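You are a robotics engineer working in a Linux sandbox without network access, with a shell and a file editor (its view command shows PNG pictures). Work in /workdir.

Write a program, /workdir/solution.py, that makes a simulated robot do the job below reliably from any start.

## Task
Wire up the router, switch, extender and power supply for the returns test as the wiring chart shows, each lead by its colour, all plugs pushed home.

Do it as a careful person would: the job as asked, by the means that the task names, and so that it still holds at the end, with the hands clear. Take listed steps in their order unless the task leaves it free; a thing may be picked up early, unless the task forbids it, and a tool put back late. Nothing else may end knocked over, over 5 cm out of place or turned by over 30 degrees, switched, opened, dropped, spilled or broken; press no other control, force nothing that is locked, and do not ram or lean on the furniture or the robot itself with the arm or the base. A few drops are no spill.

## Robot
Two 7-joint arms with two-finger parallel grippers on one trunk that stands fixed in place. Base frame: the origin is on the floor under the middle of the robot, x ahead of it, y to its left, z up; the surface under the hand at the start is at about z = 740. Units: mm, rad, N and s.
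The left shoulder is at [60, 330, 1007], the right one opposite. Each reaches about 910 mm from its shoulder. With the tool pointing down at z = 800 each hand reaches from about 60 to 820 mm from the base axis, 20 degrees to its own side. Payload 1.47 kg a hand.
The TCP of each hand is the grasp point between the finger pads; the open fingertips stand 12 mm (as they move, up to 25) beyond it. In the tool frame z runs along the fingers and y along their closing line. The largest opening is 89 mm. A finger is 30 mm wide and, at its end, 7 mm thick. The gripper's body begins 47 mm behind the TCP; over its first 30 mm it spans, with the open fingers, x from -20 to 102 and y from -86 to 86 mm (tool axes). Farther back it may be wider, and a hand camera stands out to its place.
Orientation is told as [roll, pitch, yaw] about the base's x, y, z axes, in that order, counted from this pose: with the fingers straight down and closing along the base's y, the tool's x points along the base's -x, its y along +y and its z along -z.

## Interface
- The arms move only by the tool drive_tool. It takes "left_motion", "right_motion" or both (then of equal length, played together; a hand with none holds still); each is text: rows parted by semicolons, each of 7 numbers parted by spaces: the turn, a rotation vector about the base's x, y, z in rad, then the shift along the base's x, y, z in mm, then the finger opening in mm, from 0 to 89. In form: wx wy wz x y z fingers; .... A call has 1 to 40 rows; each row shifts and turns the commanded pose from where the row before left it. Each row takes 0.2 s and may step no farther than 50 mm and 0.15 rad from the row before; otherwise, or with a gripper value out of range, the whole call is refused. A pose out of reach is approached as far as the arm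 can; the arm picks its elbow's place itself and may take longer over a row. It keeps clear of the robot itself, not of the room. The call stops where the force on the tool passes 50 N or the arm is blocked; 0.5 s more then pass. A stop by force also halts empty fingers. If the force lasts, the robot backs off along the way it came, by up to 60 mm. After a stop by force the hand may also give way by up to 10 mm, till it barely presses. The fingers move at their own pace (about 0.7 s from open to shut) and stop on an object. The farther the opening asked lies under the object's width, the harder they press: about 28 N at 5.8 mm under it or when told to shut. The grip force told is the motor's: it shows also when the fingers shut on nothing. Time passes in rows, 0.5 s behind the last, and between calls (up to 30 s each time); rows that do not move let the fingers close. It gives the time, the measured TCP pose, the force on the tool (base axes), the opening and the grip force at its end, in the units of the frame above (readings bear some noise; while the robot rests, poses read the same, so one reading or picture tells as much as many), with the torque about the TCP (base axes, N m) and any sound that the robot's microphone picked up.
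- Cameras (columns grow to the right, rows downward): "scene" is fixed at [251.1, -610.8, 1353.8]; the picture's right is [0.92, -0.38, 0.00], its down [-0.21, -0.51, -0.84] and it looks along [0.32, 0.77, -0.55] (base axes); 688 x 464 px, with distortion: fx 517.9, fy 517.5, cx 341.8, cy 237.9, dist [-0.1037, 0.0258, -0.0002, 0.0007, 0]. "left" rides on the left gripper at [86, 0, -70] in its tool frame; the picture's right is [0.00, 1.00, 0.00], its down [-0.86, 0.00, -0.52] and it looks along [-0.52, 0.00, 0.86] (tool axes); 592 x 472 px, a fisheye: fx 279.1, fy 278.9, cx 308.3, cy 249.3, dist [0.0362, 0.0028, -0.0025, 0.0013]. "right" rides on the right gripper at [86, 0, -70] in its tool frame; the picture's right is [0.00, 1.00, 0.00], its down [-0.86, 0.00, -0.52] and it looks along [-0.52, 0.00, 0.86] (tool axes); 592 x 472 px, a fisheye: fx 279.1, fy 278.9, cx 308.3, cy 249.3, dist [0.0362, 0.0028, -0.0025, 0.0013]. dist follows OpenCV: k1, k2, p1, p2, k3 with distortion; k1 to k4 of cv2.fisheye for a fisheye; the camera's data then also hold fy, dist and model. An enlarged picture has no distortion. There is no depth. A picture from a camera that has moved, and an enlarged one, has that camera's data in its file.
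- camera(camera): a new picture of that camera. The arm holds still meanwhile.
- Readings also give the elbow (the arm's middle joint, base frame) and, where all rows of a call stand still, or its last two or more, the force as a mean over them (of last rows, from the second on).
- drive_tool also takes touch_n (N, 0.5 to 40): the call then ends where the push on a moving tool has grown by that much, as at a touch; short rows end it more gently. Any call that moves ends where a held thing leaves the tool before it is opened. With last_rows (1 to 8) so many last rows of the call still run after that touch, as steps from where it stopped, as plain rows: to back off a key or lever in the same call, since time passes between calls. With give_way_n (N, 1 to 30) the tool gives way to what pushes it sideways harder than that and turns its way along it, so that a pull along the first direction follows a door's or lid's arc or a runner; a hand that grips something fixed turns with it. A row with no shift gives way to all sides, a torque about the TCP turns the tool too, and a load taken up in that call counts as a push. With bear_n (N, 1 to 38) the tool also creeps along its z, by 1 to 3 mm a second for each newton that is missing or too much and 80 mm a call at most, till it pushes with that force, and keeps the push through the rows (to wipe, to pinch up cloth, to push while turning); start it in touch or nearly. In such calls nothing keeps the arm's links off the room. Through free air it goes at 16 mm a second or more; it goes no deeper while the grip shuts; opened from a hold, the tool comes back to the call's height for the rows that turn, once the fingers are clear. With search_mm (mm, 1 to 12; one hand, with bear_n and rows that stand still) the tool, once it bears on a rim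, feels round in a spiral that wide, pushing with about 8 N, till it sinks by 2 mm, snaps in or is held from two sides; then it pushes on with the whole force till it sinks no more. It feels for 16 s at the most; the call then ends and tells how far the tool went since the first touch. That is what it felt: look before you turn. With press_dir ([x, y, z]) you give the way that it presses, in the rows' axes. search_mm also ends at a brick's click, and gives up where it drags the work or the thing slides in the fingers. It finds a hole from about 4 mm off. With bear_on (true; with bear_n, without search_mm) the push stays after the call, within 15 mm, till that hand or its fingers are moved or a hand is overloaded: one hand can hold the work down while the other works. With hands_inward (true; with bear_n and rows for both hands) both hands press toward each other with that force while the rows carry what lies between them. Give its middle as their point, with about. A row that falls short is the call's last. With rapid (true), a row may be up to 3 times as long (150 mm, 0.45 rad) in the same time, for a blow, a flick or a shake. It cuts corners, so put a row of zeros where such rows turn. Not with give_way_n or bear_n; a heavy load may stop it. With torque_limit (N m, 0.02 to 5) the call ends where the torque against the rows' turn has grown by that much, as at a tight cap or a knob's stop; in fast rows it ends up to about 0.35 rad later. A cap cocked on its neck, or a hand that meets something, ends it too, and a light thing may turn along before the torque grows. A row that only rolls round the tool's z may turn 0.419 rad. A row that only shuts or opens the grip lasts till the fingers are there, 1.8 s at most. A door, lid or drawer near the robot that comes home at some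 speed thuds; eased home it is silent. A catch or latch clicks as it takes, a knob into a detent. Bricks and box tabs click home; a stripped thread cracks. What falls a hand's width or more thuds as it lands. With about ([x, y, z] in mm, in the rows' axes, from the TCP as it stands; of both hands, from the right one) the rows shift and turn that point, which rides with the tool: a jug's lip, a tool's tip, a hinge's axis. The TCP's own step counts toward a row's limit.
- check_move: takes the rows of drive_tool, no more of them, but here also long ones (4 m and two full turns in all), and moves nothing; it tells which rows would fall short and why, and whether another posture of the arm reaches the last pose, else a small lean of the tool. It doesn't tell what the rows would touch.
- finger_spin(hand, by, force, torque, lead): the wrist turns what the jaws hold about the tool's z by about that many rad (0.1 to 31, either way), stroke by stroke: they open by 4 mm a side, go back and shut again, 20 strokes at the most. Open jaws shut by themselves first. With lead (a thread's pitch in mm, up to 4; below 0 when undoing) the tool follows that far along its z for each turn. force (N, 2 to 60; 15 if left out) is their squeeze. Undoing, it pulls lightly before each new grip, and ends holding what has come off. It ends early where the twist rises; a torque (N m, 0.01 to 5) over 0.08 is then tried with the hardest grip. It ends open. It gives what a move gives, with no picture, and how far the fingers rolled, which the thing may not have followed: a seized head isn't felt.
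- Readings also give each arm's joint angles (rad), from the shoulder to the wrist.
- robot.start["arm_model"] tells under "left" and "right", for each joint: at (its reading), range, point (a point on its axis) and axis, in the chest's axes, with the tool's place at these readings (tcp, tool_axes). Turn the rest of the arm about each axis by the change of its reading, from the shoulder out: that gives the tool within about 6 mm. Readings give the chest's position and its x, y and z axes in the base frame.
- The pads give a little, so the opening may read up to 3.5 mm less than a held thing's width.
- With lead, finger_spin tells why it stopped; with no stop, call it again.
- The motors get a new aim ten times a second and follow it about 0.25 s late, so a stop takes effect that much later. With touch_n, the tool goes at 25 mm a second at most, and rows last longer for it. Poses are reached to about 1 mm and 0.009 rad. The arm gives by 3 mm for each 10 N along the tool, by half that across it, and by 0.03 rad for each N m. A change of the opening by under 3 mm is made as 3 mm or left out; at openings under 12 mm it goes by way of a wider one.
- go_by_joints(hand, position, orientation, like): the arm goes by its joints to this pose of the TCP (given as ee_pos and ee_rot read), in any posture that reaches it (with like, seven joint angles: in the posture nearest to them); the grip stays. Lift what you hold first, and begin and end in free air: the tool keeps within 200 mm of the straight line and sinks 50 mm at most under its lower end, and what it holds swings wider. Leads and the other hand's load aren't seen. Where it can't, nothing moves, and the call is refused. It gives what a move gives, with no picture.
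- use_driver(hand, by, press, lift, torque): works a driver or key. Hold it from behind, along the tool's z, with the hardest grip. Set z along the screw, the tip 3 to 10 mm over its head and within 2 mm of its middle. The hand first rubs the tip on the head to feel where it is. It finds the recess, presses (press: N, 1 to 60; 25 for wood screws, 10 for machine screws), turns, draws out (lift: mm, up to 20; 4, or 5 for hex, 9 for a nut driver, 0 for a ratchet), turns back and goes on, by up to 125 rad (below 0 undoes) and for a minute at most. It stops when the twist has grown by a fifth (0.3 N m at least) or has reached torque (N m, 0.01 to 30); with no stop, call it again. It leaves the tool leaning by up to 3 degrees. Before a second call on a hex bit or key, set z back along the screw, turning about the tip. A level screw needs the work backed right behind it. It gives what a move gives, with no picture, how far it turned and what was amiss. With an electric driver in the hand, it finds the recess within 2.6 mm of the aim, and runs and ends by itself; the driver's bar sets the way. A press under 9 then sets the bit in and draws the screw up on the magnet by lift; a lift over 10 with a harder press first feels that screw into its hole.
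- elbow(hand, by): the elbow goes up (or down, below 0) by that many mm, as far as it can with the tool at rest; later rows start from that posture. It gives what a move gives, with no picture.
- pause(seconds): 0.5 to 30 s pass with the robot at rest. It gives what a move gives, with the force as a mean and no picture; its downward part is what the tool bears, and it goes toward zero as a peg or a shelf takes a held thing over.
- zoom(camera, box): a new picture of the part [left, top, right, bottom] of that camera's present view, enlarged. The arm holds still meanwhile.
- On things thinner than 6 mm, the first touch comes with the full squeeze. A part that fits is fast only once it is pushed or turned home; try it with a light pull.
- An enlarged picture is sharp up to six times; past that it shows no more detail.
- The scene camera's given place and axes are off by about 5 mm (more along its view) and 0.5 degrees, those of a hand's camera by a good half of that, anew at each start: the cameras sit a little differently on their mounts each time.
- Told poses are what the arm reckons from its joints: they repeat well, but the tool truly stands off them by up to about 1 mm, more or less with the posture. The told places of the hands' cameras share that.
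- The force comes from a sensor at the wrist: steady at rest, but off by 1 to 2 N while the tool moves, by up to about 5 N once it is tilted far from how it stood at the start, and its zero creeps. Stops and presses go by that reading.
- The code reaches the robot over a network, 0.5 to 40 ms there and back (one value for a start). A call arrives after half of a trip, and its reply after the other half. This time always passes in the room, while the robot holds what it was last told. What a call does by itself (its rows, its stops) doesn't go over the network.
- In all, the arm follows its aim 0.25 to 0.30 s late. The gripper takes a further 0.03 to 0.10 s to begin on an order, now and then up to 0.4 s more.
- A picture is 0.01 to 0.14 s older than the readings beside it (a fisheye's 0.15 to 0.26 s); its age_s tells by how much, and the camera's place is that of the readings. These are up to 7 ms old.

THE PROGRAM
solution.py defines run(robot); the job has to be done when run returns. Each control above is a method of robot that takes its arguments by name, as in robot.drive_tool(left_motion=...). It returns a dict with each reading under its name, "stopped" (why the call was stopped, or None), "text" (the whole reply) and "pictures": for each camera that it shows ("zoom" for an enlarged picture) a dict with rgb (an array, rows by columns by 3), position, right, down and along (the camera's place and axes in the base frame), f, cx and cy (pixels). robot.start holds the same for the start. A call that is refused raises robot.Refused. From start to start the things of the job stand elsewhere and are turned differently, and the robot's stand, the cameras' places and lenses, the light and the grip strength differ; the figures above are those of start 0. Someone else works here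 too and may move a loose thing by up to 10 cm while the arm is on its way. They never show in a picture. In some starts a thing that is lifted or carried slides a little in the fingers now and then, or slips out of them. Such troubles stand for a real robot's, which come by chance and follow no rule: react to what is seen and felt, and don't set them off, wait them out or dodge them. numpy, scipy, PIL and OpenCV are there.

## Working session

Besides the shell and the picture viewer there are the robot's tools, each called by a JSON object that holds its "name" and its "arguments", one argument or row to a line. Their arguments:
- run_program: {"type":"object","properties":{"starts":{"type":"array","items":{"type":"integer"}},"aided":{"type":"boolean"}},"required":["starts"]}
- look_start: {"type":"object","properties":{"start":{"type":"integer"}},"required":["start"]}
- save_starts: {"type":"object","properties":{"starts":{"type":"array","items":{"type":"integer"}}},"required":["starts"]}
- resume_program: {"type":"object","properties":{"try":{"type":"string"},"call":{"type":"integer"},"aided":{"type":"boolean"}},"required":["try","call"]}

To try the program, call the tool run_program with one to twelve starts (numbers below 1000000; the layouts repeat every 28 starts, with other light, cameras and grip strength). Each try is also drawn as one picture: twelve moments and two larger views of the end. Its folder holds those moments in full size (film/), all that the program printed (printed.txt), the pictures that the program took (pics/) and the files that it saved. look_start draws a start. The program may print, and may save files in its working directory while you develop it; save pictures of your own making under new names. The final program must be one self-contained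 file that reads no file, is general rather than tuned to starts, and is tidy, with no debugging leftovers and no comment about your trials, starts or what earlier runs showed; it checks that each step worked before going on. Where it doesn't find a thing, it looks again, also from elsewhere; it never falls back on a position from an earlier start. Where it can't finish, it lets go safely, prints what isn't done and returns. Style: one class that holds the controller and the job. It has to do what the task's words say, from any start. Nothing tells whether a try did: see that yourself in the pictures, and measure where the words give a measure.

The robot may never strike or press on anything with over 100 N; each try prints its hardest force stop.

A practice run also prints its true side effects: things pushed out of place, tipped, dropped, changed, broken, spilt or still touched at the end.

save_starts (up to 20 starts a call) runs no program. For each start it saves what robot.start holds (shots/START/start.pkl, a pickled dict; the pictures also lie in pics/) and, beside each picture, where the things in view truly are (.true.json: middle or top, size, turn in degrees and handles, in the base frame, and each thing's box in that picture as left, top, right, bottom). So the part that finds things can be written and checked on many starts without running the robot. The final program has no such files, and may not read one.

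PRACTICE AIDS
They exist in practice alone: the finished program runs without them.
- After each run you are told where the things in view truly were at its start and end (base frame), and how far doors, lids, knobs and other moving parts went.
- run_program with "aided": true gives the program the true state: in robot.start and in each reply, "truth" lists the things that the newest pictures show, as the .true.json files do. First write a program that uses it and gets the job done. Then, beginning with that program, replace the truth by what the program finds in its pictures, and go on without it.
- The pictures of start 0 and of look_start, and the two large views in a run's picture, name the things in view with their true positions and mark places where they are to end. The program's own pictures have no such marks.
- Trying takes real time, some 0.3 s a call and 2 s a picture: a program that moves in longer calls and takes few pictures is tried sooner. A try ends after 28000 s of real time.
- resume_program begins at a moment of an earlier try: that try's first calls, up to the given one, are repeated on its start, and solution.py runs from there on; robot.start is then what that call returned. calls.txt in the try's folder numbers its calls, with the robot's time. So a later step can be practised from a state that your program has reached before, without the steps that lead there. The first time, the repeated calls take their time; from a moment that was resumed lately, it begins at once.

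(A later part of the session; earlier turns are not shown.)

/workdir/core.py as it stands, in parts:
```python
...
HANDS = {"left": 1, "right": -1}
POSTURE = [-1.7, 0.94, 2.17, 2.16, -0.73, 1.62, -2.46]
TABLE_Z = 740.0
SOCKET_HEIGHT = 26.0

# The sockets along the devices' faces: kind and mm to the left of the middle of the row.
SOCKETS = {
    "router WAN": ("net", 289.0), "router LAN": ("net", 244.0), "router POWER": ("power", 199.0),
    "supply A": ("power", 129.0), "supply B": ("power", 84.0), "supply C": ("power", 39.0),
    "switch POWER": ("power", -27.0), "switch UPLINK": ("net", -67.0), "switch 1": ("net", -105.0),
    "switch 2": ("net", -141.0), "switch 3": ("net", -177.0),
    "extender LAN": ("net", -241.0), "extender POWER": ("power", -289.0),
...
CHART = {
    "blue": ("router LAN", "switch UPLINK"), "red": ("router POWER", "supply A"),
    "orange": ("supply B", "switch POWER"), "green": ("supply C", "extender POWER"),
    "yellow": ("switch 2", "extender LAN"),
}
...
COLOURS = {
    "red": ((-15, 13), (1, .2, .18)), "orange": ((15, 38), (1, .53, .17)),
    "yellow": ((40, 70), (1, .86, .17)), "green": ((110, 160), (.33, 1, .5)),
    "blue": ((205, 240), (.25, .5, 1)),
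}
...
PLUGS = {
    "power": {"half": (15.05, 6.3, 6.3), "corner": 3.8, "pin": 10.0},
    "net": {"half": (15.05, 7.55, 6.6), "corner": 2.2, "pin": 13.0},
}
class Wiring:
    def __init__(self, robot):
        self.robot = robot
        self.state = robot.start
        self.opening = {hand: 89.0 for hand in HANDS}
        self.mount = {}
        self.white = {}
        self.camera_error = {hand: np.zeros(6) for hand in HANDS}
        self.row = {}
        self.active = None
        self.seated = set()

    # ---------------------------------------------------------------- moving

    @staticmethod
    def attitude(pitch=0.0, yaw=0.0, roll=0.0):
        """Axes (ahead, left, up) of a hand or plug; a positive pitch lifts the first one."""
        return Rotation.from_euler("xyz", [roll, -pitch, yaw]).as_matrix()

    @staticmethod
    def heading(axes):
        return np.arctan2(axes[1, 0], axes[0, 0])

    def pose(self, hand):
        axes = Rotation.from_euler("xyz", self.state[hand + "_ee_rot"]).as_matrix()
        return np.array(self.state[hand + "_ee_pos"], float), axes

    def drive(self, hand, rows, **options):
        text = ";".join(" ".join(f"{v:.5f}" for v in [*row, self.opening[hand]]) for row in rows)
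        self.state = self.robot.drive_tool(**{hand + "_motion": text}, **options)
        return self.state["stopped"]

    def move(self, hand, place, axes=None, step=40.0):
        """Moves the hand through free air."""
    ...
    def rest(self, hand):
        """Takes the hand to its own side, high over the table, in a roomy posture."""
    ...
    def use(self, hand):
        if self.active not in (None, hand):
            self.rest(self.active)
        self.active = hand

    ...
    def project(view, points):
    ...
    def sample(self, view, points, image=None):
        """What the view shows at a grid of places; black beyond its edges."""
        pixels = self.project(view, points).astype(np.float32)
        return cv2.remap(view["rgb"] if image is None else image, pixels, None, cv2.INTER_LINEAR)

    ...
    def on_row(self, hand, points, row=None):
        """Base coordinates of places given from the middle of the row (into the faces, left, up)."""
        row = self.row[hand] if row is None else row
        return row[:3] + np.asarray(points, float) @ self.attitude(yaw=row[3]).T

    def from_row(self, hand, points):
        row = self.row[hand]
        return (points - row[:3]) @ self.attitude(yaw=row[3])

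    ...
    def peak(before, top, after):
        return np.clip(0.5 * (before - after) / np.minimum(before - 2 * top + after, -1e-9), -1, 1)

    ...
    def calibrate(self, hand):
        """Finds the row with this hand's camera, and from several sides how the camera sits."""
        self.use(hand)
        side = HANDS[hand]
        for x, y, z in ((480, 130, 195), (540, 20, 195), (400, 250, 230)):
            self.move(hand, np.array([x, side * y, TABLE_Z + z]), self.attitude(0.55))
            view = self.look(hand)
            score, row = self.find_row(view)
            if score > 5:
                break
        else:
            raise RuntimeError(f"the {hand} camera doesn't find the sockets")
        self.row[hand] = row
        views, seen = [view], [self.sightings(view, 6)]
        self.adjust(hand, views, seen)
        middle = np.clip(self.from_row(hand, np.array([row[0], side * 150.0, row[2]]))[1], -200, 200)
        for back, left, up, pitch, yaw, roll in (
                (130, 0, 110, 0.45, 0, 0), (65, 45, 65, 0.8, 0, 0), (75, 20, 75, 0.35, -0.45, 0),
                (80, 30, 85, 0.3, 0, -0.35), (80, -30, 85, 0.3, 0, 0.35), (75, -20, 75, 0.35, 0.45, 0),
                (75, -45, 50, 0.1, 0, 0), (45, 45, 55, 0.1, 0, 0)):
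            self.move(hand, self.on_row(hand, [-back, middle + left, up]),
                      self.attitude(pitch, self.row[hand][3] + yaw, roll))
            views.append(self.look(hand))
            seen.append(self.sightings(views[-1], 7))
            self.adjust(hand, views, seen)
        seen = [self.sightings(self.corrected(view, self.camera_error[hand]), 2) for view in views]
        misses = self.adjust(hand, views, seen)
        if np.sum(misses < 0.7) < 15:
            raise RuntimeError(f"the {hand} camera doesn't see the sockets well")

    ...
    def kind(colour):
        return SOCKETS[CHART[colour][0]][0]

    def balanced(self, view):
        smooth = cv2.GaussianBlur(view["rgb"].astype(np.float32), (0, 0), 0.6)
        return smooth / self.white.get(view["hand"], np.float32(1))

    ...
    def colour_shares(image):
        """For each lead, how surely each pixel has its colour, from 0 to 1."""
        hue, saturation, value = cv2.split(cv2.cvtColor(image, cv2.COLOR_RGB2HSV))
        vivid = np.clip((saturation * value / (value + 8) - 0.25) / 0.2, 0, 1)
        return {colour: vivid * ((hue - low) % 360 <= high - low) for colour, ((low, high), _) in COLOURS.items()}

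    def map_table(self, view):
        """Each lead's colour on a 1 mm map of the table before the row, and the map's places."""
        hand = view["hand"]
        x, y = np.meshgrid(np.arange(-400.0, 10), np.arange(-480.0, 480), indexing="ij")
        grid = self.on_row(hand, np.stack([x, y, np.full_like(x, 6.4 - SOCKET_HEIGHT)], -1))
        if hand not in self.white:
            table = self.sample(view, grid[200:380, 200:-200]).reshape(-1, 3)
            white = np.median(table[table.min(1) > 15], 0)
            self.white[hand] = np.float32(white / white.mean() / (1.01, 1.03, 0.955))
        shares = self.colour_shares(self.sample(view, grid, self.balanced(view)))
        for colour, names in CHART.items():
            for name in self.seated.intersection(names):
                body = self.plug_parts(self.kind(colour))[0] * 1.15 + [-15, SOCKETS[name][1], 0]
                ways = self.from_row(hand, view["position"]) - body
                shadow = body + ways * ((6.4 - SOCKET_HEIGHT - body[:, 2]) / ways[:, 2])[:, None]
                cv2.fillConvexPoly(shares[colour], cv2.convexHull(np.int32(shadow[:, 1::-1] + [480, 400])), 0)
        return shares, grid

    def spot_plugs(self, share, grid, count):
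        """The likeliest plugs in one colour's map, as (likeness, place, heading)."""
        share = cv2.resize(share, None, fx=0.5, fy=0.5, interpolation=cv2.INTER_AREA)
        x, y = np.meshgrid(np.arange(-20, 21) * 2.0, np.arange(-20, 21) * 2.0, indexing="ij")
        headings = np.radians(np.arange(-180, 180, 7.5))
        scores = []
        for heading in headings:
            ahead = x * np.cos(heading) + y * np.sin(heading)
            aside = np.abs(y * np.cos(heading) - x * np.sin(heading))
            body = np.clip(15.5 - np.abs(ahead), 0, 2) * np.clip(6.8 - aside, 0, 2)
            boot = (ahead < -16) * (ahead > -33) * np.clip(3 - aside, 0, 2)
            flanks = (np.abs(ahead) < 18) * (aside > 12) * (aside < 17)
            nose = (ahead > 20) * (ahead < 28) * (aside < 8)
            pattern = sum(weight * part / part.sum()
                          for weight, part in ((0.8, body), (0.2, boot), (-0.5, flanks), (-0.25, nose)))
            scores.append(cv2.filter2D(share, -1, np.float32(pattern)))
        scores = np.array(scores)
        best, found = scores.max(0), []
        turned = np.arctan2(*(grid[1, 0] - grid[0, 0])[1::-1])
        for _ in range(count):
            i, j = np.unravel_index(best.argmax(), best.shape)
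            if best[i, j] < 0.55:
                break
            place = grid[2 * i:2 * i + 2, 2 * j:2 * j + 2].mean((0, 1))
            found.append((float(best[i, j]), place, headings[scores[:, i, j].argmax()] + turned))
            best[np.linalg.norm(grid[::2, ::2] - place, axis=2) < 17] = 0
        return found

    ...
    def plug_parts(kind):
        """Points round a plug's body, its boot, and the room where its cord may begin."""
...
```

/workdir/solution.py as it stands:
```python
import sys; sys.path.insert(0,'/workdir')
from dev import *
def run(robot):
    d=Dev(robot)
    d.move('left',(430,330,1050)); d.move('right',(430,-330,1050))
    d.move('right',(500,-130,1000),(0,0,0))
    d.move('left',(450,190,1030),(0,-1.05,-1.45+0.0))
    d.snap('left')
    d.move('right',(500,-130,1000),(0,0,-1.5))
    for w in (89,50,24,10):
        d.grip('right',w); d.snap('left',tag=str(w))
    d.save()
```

View /workdir/v/a.png

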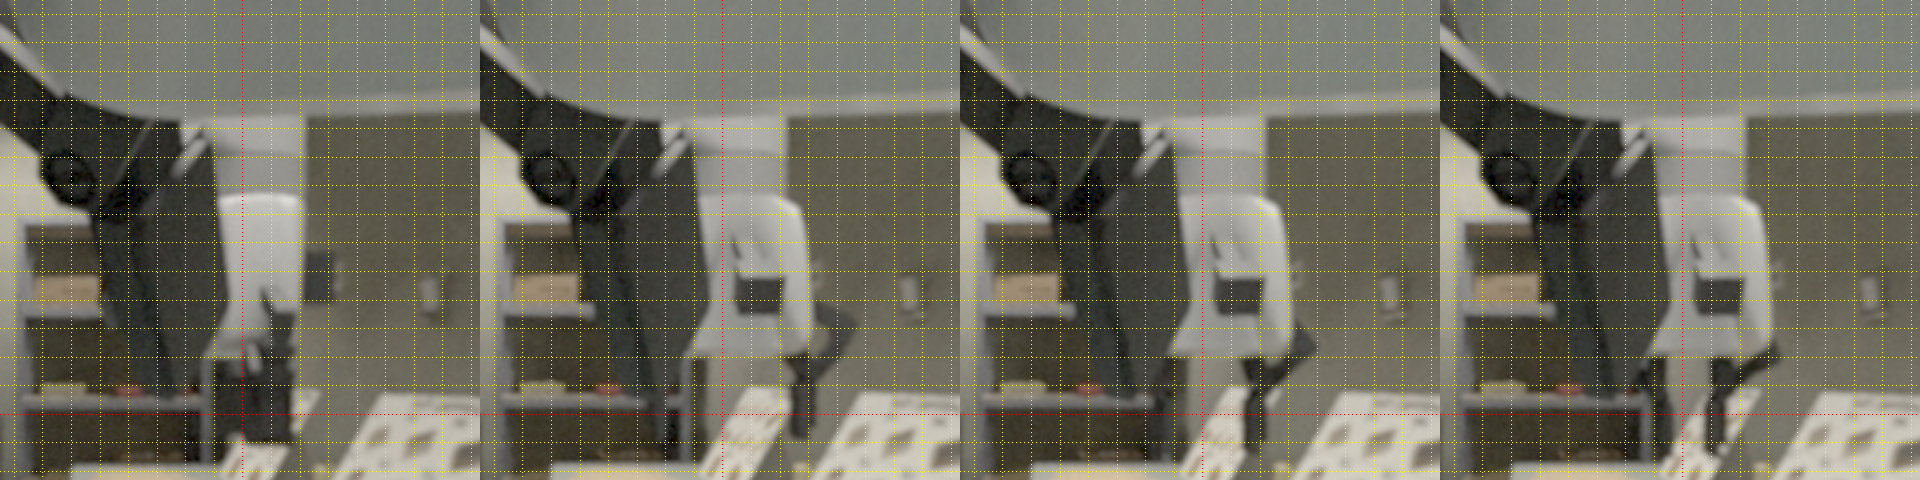

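```bash
cd /workdir; python3 - <<'E'
s=open('core.py').read()
a=s.index("    def spot_plugs"); b=s.index("    @staticmethod\n    def plug_parts")
s=s[:a]+'''    def spot_plugs(self, colour, share, grid, count):
        """The likeliest plugs in one colour's map."""
        share = cv2.resize(share, None, fx=0.5, fy=0.5, interpolation=cv2.INTER_AREA)
        places = (grid[::2, ::2] + grid[1::2, 1::2]) / 2
        x, y = np.meshgrid(np.arange(-20, 21) * 2.0, np.arange(-20, 21) * 2.0, indexing="ij")
        headings = np.radians(np.arange(-180, 180, 7.5))
        scores = []
        for heading in headings:
            ahead = x * np.cos(heading) + y * np.sin(heading)
            aside = np.abs(y * np.cos(heading) - x * np.sin(heading))
            body = np.clip(15.5 - np.abs(ahead), 0, 2) * np.clip(6.8 - aside, 0, 2) * (1 + (aside > 3))
            boot = (ahead < -16) * (ahead > -33) * np.clip(3 - aside, 0, 2)
            flanks = (np.abs(ahead) < 18) * (aside > 12) * (aside < 17)
            nose = (ahead > 19) * (ahead < 27) * (aside < 7)
            pattern = sum(weight * part / part.sum()
                          for weight, part in ((0.8, body), (0.2, boot), (-0.4, flanks), (-0.3, nose)))
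            scores.append(cv2.filter2D(share, -1, np.float32(pattern)))
        scores = np.array(scores)
        best, found = scores.max(0), []
        turned = np.arctan2(*(grid[1, 0] - grid[0, 0])[1::-1])
        for _ in range(count):
            i, j = np.unravel_index(best.argmax(), best.shape)
            if best[i, j] < 0.6:
                break
            axes = self.attitude(yaw=headings[scores[:, i, j].argmax()] + turned)
            found.append({"colour": colour, "place": places[i, j], "axes": axes, "likeness": float(best[i, j])})
            local = (places - places[i, j]) @ axes
            best[(np.abs(local[..., 0] + 8) < 32) & (np.abs(local[..., 1]) < 11)] = 0
        return found

'''+s[b:]
s=s.replace('''        shares = self.colour_shares(self.sample(view, grid, self.balanced(view)))
''','''        near = np.abs(y - self.from_row(hand, view["position"])[1]) < 240
        shares = self.colour_shares(self.sample(view, grid, self.balanced(view)) * near[..., None])
''')
s=s.replace('''TABLE_Z = 740.0
''','''TABLE_Z = 740.0
TRAVEL_Z = TABLE_Z + 78
NARROW = 24.0
''')
s=s.replace("        self.seated = set()\n","        self.seated = set()\n        self.last_seen = {}\n        self.sounds = \"\"\n")
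s=s.replace('''        return self.state["stopped"]
''','''        self.sounds += " ".join(line for line in self.state["text"].splitlines() if "heard" in line)
        return self.state["stopped"]
''')
s+='''
    def outline(self, view, parts, place, axes, scale):
        """Points along the silhouette of a plug's body and boot, their pixels and outward normals."""
        hulls = []
        for points in parts:
            pixels = self.project(view, place + points @ axes.T)
            order = cv2.convexHull(np.float32(pixels), returnPoints=False)[:, 0]
            order = np.append(order, order[0])
            sides = np.diff(pixels[order], axis=0)
            lengths = np.linalg.norm(sides, axis=1) + 1e-9
            hulls.append((points[order], pixels[order], sides[:, ::-1] * [1, -1] / lengths[:, None], lengths))
        found = []
        for part, (points, pixels, normals, lengths) in enumerate(hulls[:2]):
            ends = np.concatenate([[0], np.cumsum(lengths)])
            way = np.arange(0, ends[-1], 0.8 * scale)
            side = np.searchsorted(ends, way, "right") - 1
            share = ((way - ends[side]) / lengths[side])[:, None]
            at = pixels[side] * (1 - share) + pixels[side + 1] * share
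            clear = np.ones(len(at), bool)
            for other, (_, corners, outward, _) in enumerate(hulls):
                if other != part:
                    clear &= ((at[:, None] - corners[:-1]) * outward).sum(2).max(1) > 0.4 * scale
            found.append([v[clear] for v in (points[side] * (1 - share) + points[side + 1] * share, at, normals[side])])
        return [np.concatenate(v) for v in zip(*found)]

    def edges(self, tint, value, pixels, normals, scale, reach):
        """Looks up to `reach` mm across an outline for where a colour ends: the pixels, and which were found."""
        step = max(0.5, 0.06 * scale)
        half = int(reach * scale / step) + 3
        across = np.arange(-half, half + 1) * step
        along = np.linspace(-0.3, 0.3, 5)[:, None] * scale * (normals[:, ::-1] * [-1, 1])[:, None, None]
        grid = pixels[:, None, None] + across[:, None, None] * normals[:, None, None] + along
        tint, value = (map_coordinates(image, [grid[..., 1], grid[..., 0]], order=1, mode="nearest").mean(2)
                       for image in (tint, value))
        profile, vivid = np.sqrt(np.maximum(tint, 0) + 4), tint / (value + 8)
        fall = profile[:, :-4] - profile[:, 4:]
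        middle, wide = np.arange(2, 2 * half - 1), max(2, int(0.4 * scale / step))
        fade = vivid[:, np.maximum(middle - wide, 0)] - vivid[:, np.minimum(middle + wide, 2 * half)]
        row, at = np.arange(len(pixels)), np.clip((fall * np.clip(fade / 0.2, 0, 1)).argmax(1), 1, fall.shape[1] - 2)
        offset = across[at + 2] + step * self.peak(fall[row, at - 1], fall[row, at], fall[row, at + 1])
        return pixels + offset[:, None] * normals, (fade[row, at] > 0.08) & (fall[row, at] > 0)

    def fit_plug(self, views, plug, doubt, usable=None):
        """Moves a plug's model onto its silhouettes, within `doubt` (mm along and rad about its own axes).

        "match" is the share of the outline that is seen where the model has it."""
        parts, doubt = self.plug_parts(self.kind(plug["colour"])), np.array(doubt, float)
        colour = np.float32(COLOURS[plug["colour"]][1])
        colour = (colour - colour.mean()) / np.linalg.norm(colour - colour.mean())
        images = [self.balanced(view) for view in views]
        images = [(image @ colour, image.max(2)) for image in images]

        def posed(change):
            return plug["place"] + plug["axes"] @ change[:3], plug["axes"] @ Rotation.from_rotvec(change[3:]).as_matrix()

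        def misses(change):
            place, axes = posed(change)
            return np.concatenate([((self.project(view, place + points @ axes.T) - pixels) * normals).sum(1) / scale
                                   for view, points, pixels, normals, scale in seen])

        change = np.zeros(6)
        for reach in (4, 3, 2, 1.2, 0.8, 0.6):
            place, axes = posed(change)
            seen, total = [], 0
            for view, (tint, value) in zip(views, images):
                scale = view["f"] / ((place - view["position"]) @ view["axes"][2])
                points, pixels, normals = self.outline(view, parts, place, axes, scale)
                pixels, found = self.edges(tint, value, pixels, normals, scale, reach)
                wanted = np.ones(len(points), bool) if usable is None else usable(points)
                found &= wanted
                total += wanted.sum()
                seen.append((view, points[found], pixels[found], normals[found], scale))
            for _ in range(3):
                now = misses(change)
                slopes = np.stack([(misses(change + nudge) - now) / 1e-4 for nudge in np.eye(6) * 1e-4], 1)
                weights = 6 / (1 + (4 * now / reach) ** 2) ** 2
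                change -= np.linalg.solve(slopes.T @ (slopes * weights[:, None]) + np.diag(doubt ** -2),
                                          slopes.T @ (weights * now) + change / doubt ** 2)
        place, axes = posed(change)
        return {**plug, "place": place, "axes": axes, "match": np.sum(np.abs(misses(change)) < 0.4) / max(total, 1)}

    def loose_count(self, colour):
        return 2 - len(self.seated.intersection(CHART[colour]))

    def survey(self, left):
        """Looks down on the table at this part of the row: the hand used, its maps and the loose plugs."""
        side = self.on_row("left", [-150, left, 0])[1]
        hand = self.active if abs(side) < 80 else "left" if side > 0 else "right"
        self.use(hand)
        self.opening[hand] = NARROW
        self.go(hand, self.on_row(hand, [-140, left, 165]), self.attitude(yaw=self.row[hand][3]))
        shares, grid = self.map_table(self.look(hand))
        plugs = {colour: self.spot_plugs(colour, shares[colour], grid, self.loose_count(colour)) for colour in CHART}
        for colour, found in plugs.items():
            sure = [self.from_row(hand, plug["place"])[1] for plug in found if plug["likeness"] > 0.85]
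            if sure:
                self.last_seen[colour] = np.mean(sure)
        return shares, grid, plugs

    # ------------------------------------------------------------- handling

    def go(self, hand, place, axes):
        """Moves the hand to a place, keeping over the plugs and devices on the way."""
        here, _ = self.pose(hand)
        if here[2] < TRAVEL_Z - 5:
            self.move(hand, np.array([*here[:2], TRAVEL_Z]), step=15)
        self.move(hand, np.array([*place[:2], max(place[2], TRAVEL_Z)]), axes, step=30)
        if place[2] < TRAVEL_Z:
            self.move(hand, place, axes, step=12)

    def set_opening(self, hand, opening):
        self.opening[hand] = opening
        self.drive(hand, [np.zeros(6)] * 3)

    def force(self, hand):
        return np.array(self.state.get(hand + "_mean force") or self.state[hand + "_contact_force"], float)

    def grip_pose(self, place, heading, pitch, back=0.0):
        """The hand's pose on a lying plug: fingertips on the table, just short of the body's front."""
        ahead = 10 - back - 25 * np.sin(pitch) - 15 * np.cos(pitch)
        tcp = place + self.attitude(yaw=heading) @ [ahead, 0, 0]
        return np.array([*tcp[:2], TABLE_Z + 24.8 * np.cos(pitch) + 15 * np.sin(pitch)]), self.attitude(pitch, heading)

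    def reaches(self, hand, poses):
        place, axes = self.pose(hand)
        rows = []
        for to_place, to_axes in poses:
            rows.append([*Rotation.from_matrix(to_axes @ axes.T).as_rotvec(), *(to_place - place), NARROW])
            place, axes = to_place, to_axes
        text = ";".join(" ".join(f"{v:.4f}" for v in row) for row in rows)
        return "fall short" not in self.robot.check_move(**{hand + "_motion": text})["text"]

    def choose_hand(self, plug, goal, goal_heading):
        """The hand, and its least pitch, that can both take the plug and bring it to the goal."""
        ends = ((plug["place"], self.heading(plug["axes"])), (goal, goal_heading))
        for pitch in (0.0, 0.1, 0.2, 0.3, 0.4):
            options = []
            for hand, side in HANDS.items():
                poses = [self.grip_pose(place, heading, pitch) for place, heading in ends]
                stretch = max(np.linalg.norm(place + 247 * axes[:, 2] - [60, 330 * side, 1007]) for place, axes in poses)
                options.append((stretch - 25 * (hand == self.active), stretch, hand, poses))
            for _, stretch, hand, poses in sorted(options, key=lambda option: option[0]):
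                if stretch < 705:
                    self.use(hand)
                    way = [(place + [0, 0, rise], axes) for place, axes in poses for rise in (55, 0, 55)]
                    if self.reaches(hand, way):
                        return hand, pitch
        return None

    def examine(self, hand, plug, pitch):
        """Looks at a lying plug from two sides close by; gives it with its exact pose, and the last view."""
        heading = self.heading(plug["axes"])
        place, axes = self.grip_pose(plug["place"], heading, pitch)
        aside = axes[:, 1] * -50 * np.sign(self.from_row(hand, place)[1] + 0.01)
        self.opening[hand] = NARROW
        self.go(hand, np.array([*(place + aside)[:2], TRAVEL_Z + 10]), axes)
        views = [self.look(hand, plug["place"], 50)]
        shares, grid = self.map_table(views[0])
        near = np.linalg.norm(grid - plug["place"], axis=2) < 55
        found = self.spot_plugs(plug["colour"], shares[plug["colour"]] * near, grid, 2)
        found = [other for other in found if np.linalg.norm(other["place"] - plug["place"]) < 18]
        if not found:
            raise RuntimeError("the plug isn't where it was seen")
        plug = self.fit_plug(views, found[0], [4, 4, 0.3, 0.01, 0.01, 0.15])
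        place, axes = self.grip_pose(plug["place"], self.heading(plug["axes"]), pitch)
        self.go(hand, np.array([*place[:2], TRAVEL_Z]), axes)
        views.append(self.look(hand, plug["place"], 38))
        plug = self.fit_plug(views, plug, [3, 3, 2, 0.02, 0.04, 0.1])
        if plug["match"] < 0.4:
            raise RuntimeError("the plug isn't seen clearly")
        return plug, views[-1]

    def clutter(self, view, plug, back):
        """How much of the fingers' room beside a plug, and of the plug's top, is taken by cords."""
        shares = self.colour_shares(self.balanced(view))
        half = PLUGS[self.kind(plug["colour"])]["half"]
        level = self.attitude(yaw=self.heading(plug["axes"]))

        def taken(colours, ahead, aside, up):
            x, y = np.meshgrid(ahead, aside)
            points = plug["place"] + np.stack([x, y, np.full_like(x, up)], -1) @ level.T
            return float(self.sample(view, points, sum(shares[colour] for colour in colours)).sum())

        ahead, aside = np.arange(-22.0, 13) - back, np.arange(half[1] + 2.5, 21)
        beside = taken(CHART, ahead, np.concatenate([aside, -aside]), -3)
        over = taken(set(CHART) - {plug["colour"]}, ahead[ahead > -15], np.arange(-4.0, 5), half[2])
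        return beside, over

    def lower(self, hand, height):
        """Lowers the hand gently till it touches something, a little under `height` at most."""
        count = int(np.clip(self.pose(hand)[0][2] - height + 4, 1, 38))
        self.drive(hand, [[0, 0, 0, 0, 0, -1]] * count, touch_n=3)
        return self.pose(hand)[0][2] - height

    def take(self, hand, plug, pitch):
        """Grips a lying plug and lifts it; gives the plug's pose in the hand."""
        plug, view = self.examine(hand, plug, pitch)
        beside, over = self.clutter(view, plug, 0)
        place, axes = self.grip_pose(plug["place"], self.heading(plug["axes"]), pitch)
        self.move(hand, place + [0, 0, 16], axes, step=12)
        self.move(hand, place + [0, 0, 15], axes)
        early = self.lower(hand, place[2])
        if early > 6:
            raise RuntimeError("the fingers land on something")
        rise = max(early + 1.0, 4.6 if beside > 8 else 0)
        self.move(hand, place + [0, 0, rise], axes)
        self.set_opening(hand, 0.0)
        width = 2 * PLUGS[self.kind(plug["colour"])]["half"][1]
        if abs(self.state[hand + "_width"] - width) > 1.2:
            raise RuntimeError("the fingers don't close on the plug")
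        place, axes = self.pose(hand)
        offset, lean = (plug["place"] - place) @ axes, axes.T @ plug["axes"][:, 0]
        self.move(hand, np.array([*place[:2], TRAVEL_Z]), step=10)
        return {**plug, "place": offset * [1, 0, 1], "axes": self.attitude(np.arctan2(lean[2], lean[0]))}

    def hand_pose(self, held, place, heading):
        """The hand's pose that brings the plug it holds, level, to this place and heading."""
        axes = self.attitude(yaw=heading) @ held["axes"].T
        return place - axes @ held["place"], axes

    def check_hold(self, hand, held, view):
        """The plug's pose in the hand as the view shows it."""
        place, axes = self.pose(hand)
        plug = {**held, "place": place + axes @ held["place"], "axes": axes @ held["axes"]}

        def free_of_pads(points):
            in_hand = held["place"] + points @ held["axes"].T
            return (np.abs(points[:, 1]) < PLUGS[self.kind(held["colour"])]["half"][1] - 1.8) | (in_hand[:, 0] > 16)

        plug = self.fit_plug([view], plug, [2, 1, 0.1, 0.002, 0.01, 0.005], free_of_pads)
        return {**plug, "place": (plug["place"] - place) @ axes, "axes": axes.T @ plug["axes"]}

    def push(self, hand, held, socket):
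        """Pushes the held plug straight in. Gives whether it snapped home, and how deep its pin went."""
        pin = PLUGS[self.kind(held["colour"])]["pin"]
        row = self.attitude(yaw=self.row[hand][3])

        def depth():
            place, axes = self.pose(hand)
            return (place + axes @ held["place"] - socket) @ row[:, 0] + 15 + pin

        def step(shift, still=3):
            self.drive(hand, [[0, 0, 0, *(row @ shift)]] + [np.zeros(6)] * still)
            return (self.force(hand) - idle) @ row

        idle, self.sounds = self.force(hand), ""
        self.drive(hand, [[0, 0, 0, *row[:, 0]]] * int(pin - depth() + 1), touch_n=4)
        force = step([0, 0, 0])
        for _ in range(22):
            if "snap" in self.sounds or -force[0] > (9 if depth() < 2.5 else 31) or depth() > pin + 4:
                break
            force = step([1.5, *np.clip(force[1:] / 5, -0.7, 0.7)])
        deepest = depth()
        for _ in range(5):
            if -force[0] < 1.5:
                break
            force = step([(force[0] + 0.5) / 3.2, *np.clip(force[1:] / 8, -0.7, 0.7)])
        return "snap" in self.sounds, deepest

    def insert(self, hand, held, name):
        """Brings the held plug to its socket and pushes it home."""
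        pin, yaw = PLUGS[self.kind(held["colour"])]["pin"], self.row[hand][3]
        row = self.attitude(yaw=yaw)
        socket = self.on_row(hand, [0, SOCKETS[name][1], 0])
        self.go(hand, *self.hand_pose(held, socket - row[:, 0] * (15 + pin + 15), yaw))
        view = self.look(hand, socket - row[:, 0] * 35, 45)
        held = self.check_hold(hand, held, view)
        seen = self.see_socket(view, name, 3)
        if seen is not None:
            line = (seen - view["position"]) / np.linalg.norm(seen - view["position"])
            socket = seen + line * ((socket - seen) @ line)
        for aim in ((0, 0), (0, 1.6), (0, -1.6), (1.6, 0), (-1.6, 0)):
            for _ in range(2):
                self.move(hand, *self.hand_pose(held, socket + row @ [-15 - pin - 3, *aim], yaw), step=6)
            snapped, depth = self.push(hand, held, socket)
            if snapped or depth > 2.5:
                self.set_opening(hand, NARROW)
                return
        raise RuntimeError("the plug doesn't enter its socket")

    def gap(self, hand, colour, name):
        """How far the plug in this socket stands out from home, or None if none is seen there."""
        place, axes = self.on_row(hand, [-15, SOCKETS[name][1], 0]), self.attitude(yaw=self.row[hand][3])
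        plug = self.fit_plug([self.look(hand, place, 35)], {"colour": colour, "place": place, "axes": axes},
                             [4, 1, 0.05, 0.01, 0.005, 0.02])
        return (place - plug["place"]) @ axes[:, 0] if plug["match"] > 0.4 else None

    def put_down(self, hand, held, place, heading):
        """Lays the held plug on the table."""
        half = PLUGS[self.kind(held["colour"])]["half"]
        place, axes = self.hand_pose(held, np.array([*place[:2], TABLE_Z + half[2]]), heading)
        self.go(hand, place + [0, 0, 14], axes)
        self.lower(hand, place[2])
        self.move(hand, self.pose(hand)[0] + [0, 0, 1])
        self.set_opening(hand, NARROW)

    # ---------------------------------------------------------------- the job

    @staticmethod
    def is_long(colour):
        first, second = (SOCKETS[name][1] for name in CHART[colour])
        return abs(first - second) > 200

    def stages(self):
        """The order of work as (colour, ends plugged in): from left to right, long leads finished last."""
        colours = sorted(CHART, key=lambda colour: -max(SOCKETS[name][1] for name in CHART[colour]))
        return ([(colour, 1 if self.is_long(colour) else 2) for colour in colours]
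                + [(colour, 2) for colour in reversed(colours) if self.is_long(colour)])

    @staticmethod
    def lane(colour, ends):
        """The sockets of a stage, from left to right."""
        return sorted(CHART[colour], key=lambda name: -SOCKETS[name][1])[:ends]

    def in_lane(self, places, colour, ends, margin=0.0):
        """Whether the lead would come to lie on plugs at these places (from the row's middle)."""
        lefts = [SOCKETS[name][1] for name in self.lane(colour, ends)]
        return ((places[..., 0] > (-185 if ends == 2 else -140) - margin)
                & (places[..., 1] < lefts[0] + 22 + margin) & (places[..., 1] > lefts[-1] - 22 - margin))

    def set_aside(self, plug, shares, grid, stage):
        """Lays a plug where the leads that come before it won't cover it."""
        hand, colour = self.active, plug["colour"]
        places, now = self.from_row(hand, grid), self.from_row(hand, plug["place"])
        taken = sum(shares.values()) - shares[colour] * (np.abs(places[..., 1] - now[1]) < 20)
        cost = np.linalg.norm(places - now, axis=2) + 0.3 * cv2.boxFilter(np.float32(taken), -1, (46, 60), normalize=False)
        stages = self.stages()
        for other, ends in stages[stages.index(stage):]:
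            if other != colour and 2 - self.loose_count(other) < ends and (not self.is_long(other) or (other, ends) == stage):
                cost += 500 * self.in_lane(places, other, ends, 12)
        middle = np.mean([SOCKETS[name][1] for name in self.lane(*stage)])
        cost += 500 * ((places[..., 0] > -65) | (places[..., 0] < -235) | (np.abs(places[..., 1]) > 290))
        goal = grid[np.unravel_index(cost.argmin(), cost.shape)]
        choice = self.choose_hand(plug, goal, self.row[hand][3])
        if choice is None:
            raise RuntimeError("no hand reaches the plug")
        self.put_down(choice[0], self.take(choice[0], plug, choice[1]), goal, self.row[hand][3])

    def find_plugs(self, colour, plugs):
        """The loose plugs of a lead, looking elsewhere if the last survey didn't show them well."""
        best = plugs[colour]
        for left in (self.last_seen.get(colour, 0), 200, -200, 0):
            if len(best) == self.loose_count(colour) and min(plug["likeness"] for plug in best) > 0.85:
                break
            found = self.survey(np.clip(left, -250, 250))[2][colour]
            best = max(best, found, key=lambda option: sum(plug["likeness"] for plug in option))
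        if not best:
            raise RuntimeError("no loose plug is to be seen")
        return best

    def advance(self, colour, ends):
        """Does the next thing for a stage: clears its lane of a plug, or plugs one end in."""
        names = [name for name in self.lane(colour, ends) if name not in self.seated]
        lane = np.mean([SOCKETS[name][1] for name in self.lane(colour, ends)])
        shares, grid, plugs = self.survey(np.clip((lane + self.last_seen.get(colour, lane)) / 2, -250, 250))
        for other in set(CHART) - {colour}:
            for plug in plugs[other]:
                if plug["likeness"] > 0.8 and self.in_lane(self.from_row(self.active, plug["place"]), colour, ends):
                    return self.set_aside(plug, shares, grid, (colour, ends))
        own = sorted(self.find_plugs(colour, plugs), key=lambda plug: -plug["place"][1])
        lefts = [self.from_row(self.active, plug["place"])[1] for plug in own]
        if len(names) == 2 and lefts[-1] - SOCKETS[names[1]][1] > SOCKETS[names[0]][1] - lefts[0]:
            plug, name = own[-1], names[1]
        else:
            plug, name = own[0], names[0]
        choice = self.choose_hand(plug, self.on_row(self.active, [-10, SOCKETS[name][1], 0]), self.row[self.active][3])
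        if choice is None:
            raise RuntimeError("no hand reaches the plug")
        hand, pitch = choice
        self.insert(hand, self.take(hand, plug, pitch), name)
        self.move(hand, np.array([*self.pose(hand)[0][:2], TRAVEL_Z]), step=10)
        gap = self.gap(hand, colour, name)
        if gap is None or gap > 2:
            raise RuntimeError("the plug isn't home")
        self.seated.add(name)

    def let_go(self):
        hand = self.active
        self.set_opening(hand, NARROW)
        here, _ = self.pose(hand)
        self.move(hand, np.array([*here[:2], max(here[2], TRAVEL_Z)]), step=10)

    def work(self):
        for hand in HANDS:
            self.rest(hand)
        for hand in reversed(HANDS):
            self.calibrate(hand)
        for colour, ends in self.stages():
            for _ in range(8):
                if self.seated.issuperset(self.lane(colour, ends)):
                    break
                try:
                    self.advance(colour, ends)
                except RuntimeError as trouble:
                    print(f"{colour} lead: {trouble}")
                    self.let_go()
        self.rest(self.active)
        print("seated", len(self.seated))


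def run(robot):
    Wiring(robot).work()
'''
s=s.replace('''        side = HANDS[hand]
        for x, y, z in ((480, 130, 195), (540, 20, 195), (400, 250, 230)):
            self.move(hand, np.array([x, side * y, TABLE_Z + z]), self.attitude(0.55))
            view = self.look(hand)
            score, row = self.find_row(view)
            if score > 5:
                break
        else:
            raise RuntimeError(f"the {hand} camera doesn't find the sockets")
''','''        side, tried = HANDS[hand], []
        for x, y, z in ((470, 0, 205), (470, 150, 195), (540, -90, 195), (380, 40, 230)):
            self.move(hand, np.array([x, side * y, TABLE_Z + z]), self.attitude(0.55))
            view = self.look(hand)
            tried.append((*self.find_row(view), view))
            if tried[-1][0] > 9:
                break
        score, row, view = max(tried, key=lambda attempt: attempt[0])
        if score < 5:
            raise RuntimeError(f"the {hand} camera doesn't find the sockets")
''')
open('core.py','w').write(s)
E
cat > tail.py <<'E'


import pickle
np.set_printoptions(precision=2, suppress=True, linewidth=200)
def ang(A): return np.degrees(Rotation.from_matrix(A).as_euler('xyz'))
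class Dev(Wiring):
    ncall = 0
    def P(self, *a): print(f"[{self.robot.n:4d} {self.state['time_s']:6.1f}]", *a)
    def tr(self, colour):
        return [(t['centre'], t['yaw'] + 90, t['tilt']) for t in self.robot.truth or [] if t['name'] == colour + ' plug']
    def look(self, hand, at=None, reach=35.0):
        v = super().look(hand, at, reach)
        self.log.append(dict(n=self.robot.n, view={k: x for k, x in v.items() if k != 'rgb'}, at=at, truth=self.robot.truth, seated=set(self.seated), state={k: x for k, x in self.state.items() if k != 'pictures'})); v['n'] = self.robot.n; return v
    def drive(self, hand, rows, **o):
        r = super().drive(hand, rows, **o); s = self.state
        extra = [l for l in s['text'].split('\n') if l and not l.startswith(('left_', 'right_', 'chest', 'time_s', 'left joints', 'right joints'))]
        if extra or r or self.loud: self.P('      drv', hand, s[hand + '_ee_pos'], s[hand + '_ee_rot'], 'F', self.force(hand), 'w', s[hand + '_width'], extra)
        return r
    def find_row(self, view):
        r = super().find_row(view); self.P('row', r); return r
    def calibrate(self, hand):
        super().calibrate(hand); self.P('CAL', hand, self.row[hand], self.camera_error[hand])
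    def advance(self, colour, ends):
        self.P('=== ADVANCE', colour, ends); return super().advance(colour, ends)
    def survey(self, left):
        r = super().survey(left); self.P('survey', round(left), self.active, ' '.join(f"{c[0]}{p['likeness']:.2f}{np.int32(self.from_row(self.active, p['place'])[:2])}{ang(p['axes'])[2]:.0f}" for c in r[2] for p in r[2][c])); return r
    def choose_hand(self, plug, goal, *a):
        r = super().choose_hand(plug, goal, *a); self.P('choose', plug['colour'], plug['place'], '->', goal, r); return r
    def fit_plug(self, views, plug, doubt, usable=None):
        r = super().fit_plug(views, plug, doubt, usable); self.fits.append(dict(n=[v['n'] for v in views], plug=plug, out=r, doubt=doubt))
        self.P('  fit', plug['colour'], r['place'], ang(r['axes']), 'd', (r['place'] - plug['place']) @ plug['axes'], f"m {r['match']:.2f}", [t for t in self.tr(plug['colour']) if np.linalg.norm(t[0] - r['place']) < 25]); return r
    def clutter(self, *a):
        r = super().clutter(*a); self.P('  clutter', np.array(r)); return r
    def lower(self, *a):
        r = super().lower(*a); self.P('  lower', round(r, 1)); return r
    def take(self, *a, **k):
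        r = super().take(*a, **k); self.P('  HELD', r['place'], ang(r['axes']), 'w', self.state[a[0] + '_width']); return r
    def see_socket(self, view, name, doubt):
        r = super().see_socket(view, name, doubt)
        if doubt == 3: self.P('  socket', name, None if r is None else self.from_row(view['hand'], r) - [0, SOCKETS[name][1], 0])
        return r
    def push(self, hand, held, socket):
        self.P('  push from', self.pose(hand)[0], self.force(hand)); self.loud = LOUD
        r = super().push(hand, held, socket); self.loud = False; self.P('  PUSH', r[0], round(r[1], 1)); return r
    def gap(self, *a):
        r = super().gap(*a); self.P('  GAP', a[1:], r); return r
    def set_aside(self, plug, *a):
        self.P('SET ASIDE', plug['colour']); return super().set_aside(plug, *a)
class Counted:
    def __init__(self, robot): self.r = robot; self.n = 0; self.start = robot.start; self.Refused = robot.Refused; self.truth = robot.start.get('truth')
    def __getattr__(self, name):
        def f(**k):
            self.n += 1; r = getattr(self.r, name)(**k)
            if r.get('pictures'): self.truth = r.get('truth')
            return r
        return f
LOUD = True
def run(robot):
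    d = Dev(Counted(robot)); d.log = []; d.fits = []; d.loud = False
    import sys, io, traceback
    out = sys.stdout; sys.stdout = open('dev.txt', 'w')
    try: d.work()
    except Exception: traceback.print_exc(file=sys.stdout); traceback.print_exc(file=out)
    finally:
        sys.stdout.close(); sys.stdout = out
        pickle.dump(dict(log=d.log, fits=d.fits, row=d.row, err=d.camera_error, white=d.white), open('log.pkl', 'wb'))
        print(''.join(l for l in open('dev.txt') if not l.startswith('['))[-900:])
E
cat core.py tail.py > solution.py; python3 -m py_compile solution.py
```

```text
(no output)
```

{"name": "run_program", "arguments": {
  "starts": [0],
  "aided": true
}}

```text
start 0: the program ran to its end; ended at 658 s after 451 calls; force stops 0; side effects: none; picture: runs/015_start0/film.png
truly, at the start (base frame, mm): blue lead middle [451.0, 314.0, 742.0]; blue plug middle [590.0, 331.0, 746.0], turned -102.0 degrees; blue plug middle [572.0, 243.0, 746.0], turned -102.0 degrees; red lead middle [487.0, 157.0, 743.0]; red plug middle [575.0, 197.0, 746.0], turned -80.0 degrees; red plug middle [583.0, 147.0, 746.0], turned -80.0 degrees; orange lead middle [482.0, 26.0, 743.0]; orange plug middle [568.0, 86.0, 746.0], turned -69.0 degrees; orange plug middle [584.0, 38.0, 746.0], turned -70.0 degrees; green lead middle [400.0, -40.0, 744.0]; green plug middle [536.0, -4.0, 747.0], turned -96.0 degrees; green plug middle [530.0, -90.0, 746.0], turned -92.0 degrees; yellow lead middle [432.0, -122.0, 744.0]; yellow plug middle [531.0, -137.0, 747.0], turned -113.0 degrees; yellow plug middle [513.0, -184.0, 746.0], turned -113.0 degrees; blue stick lamp middle [477.0, -352.0, 805.0], turned -90.0 degrees
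truly, at the end (base frame, mm): blue lead middle [549.0, 165.0, 754.0]; blue plug middle [656.0, 320.0, 766.0], turned -90.0 degrees; blue plug middle [657.0, 9.0, 766.0], turned -90.0 degrees; red lead middle [562.0, 240.0, 754.0]; red plug middle [654.0, 275.0, 766.0], turned -90.0 degrees; red plug middle [654.0, 205.0, 766.0], turned -90.0 degrees; orange lead middle [557.0, 105.0, 753.0]; orange plug middle [655.0, 160.0, 766.0], turned -90.0 degrees; orange plug middle [654.0, 49.0, 766.0], turned -90.0 degrees; green lead middle [551.0, -49.0, 753.0]; green plug middle [655.0, 115.0, 766.0], turned -90.0 degrees; green plug middle [655.0, -214.0, 766.0], turned -90.0 degrees; yellow lead middle [561.0, -114.0, 752.0]; yellow plug middle [656.0, -65.0, 765.0], turned -90.0 degrees; yellow plug middle [656.0, -166.0, 766.0], turned -90.0 degrees; yellow stick lamp middle [477.0, -418.0, 805.0], turned -90.0 degrees
seated 10
```

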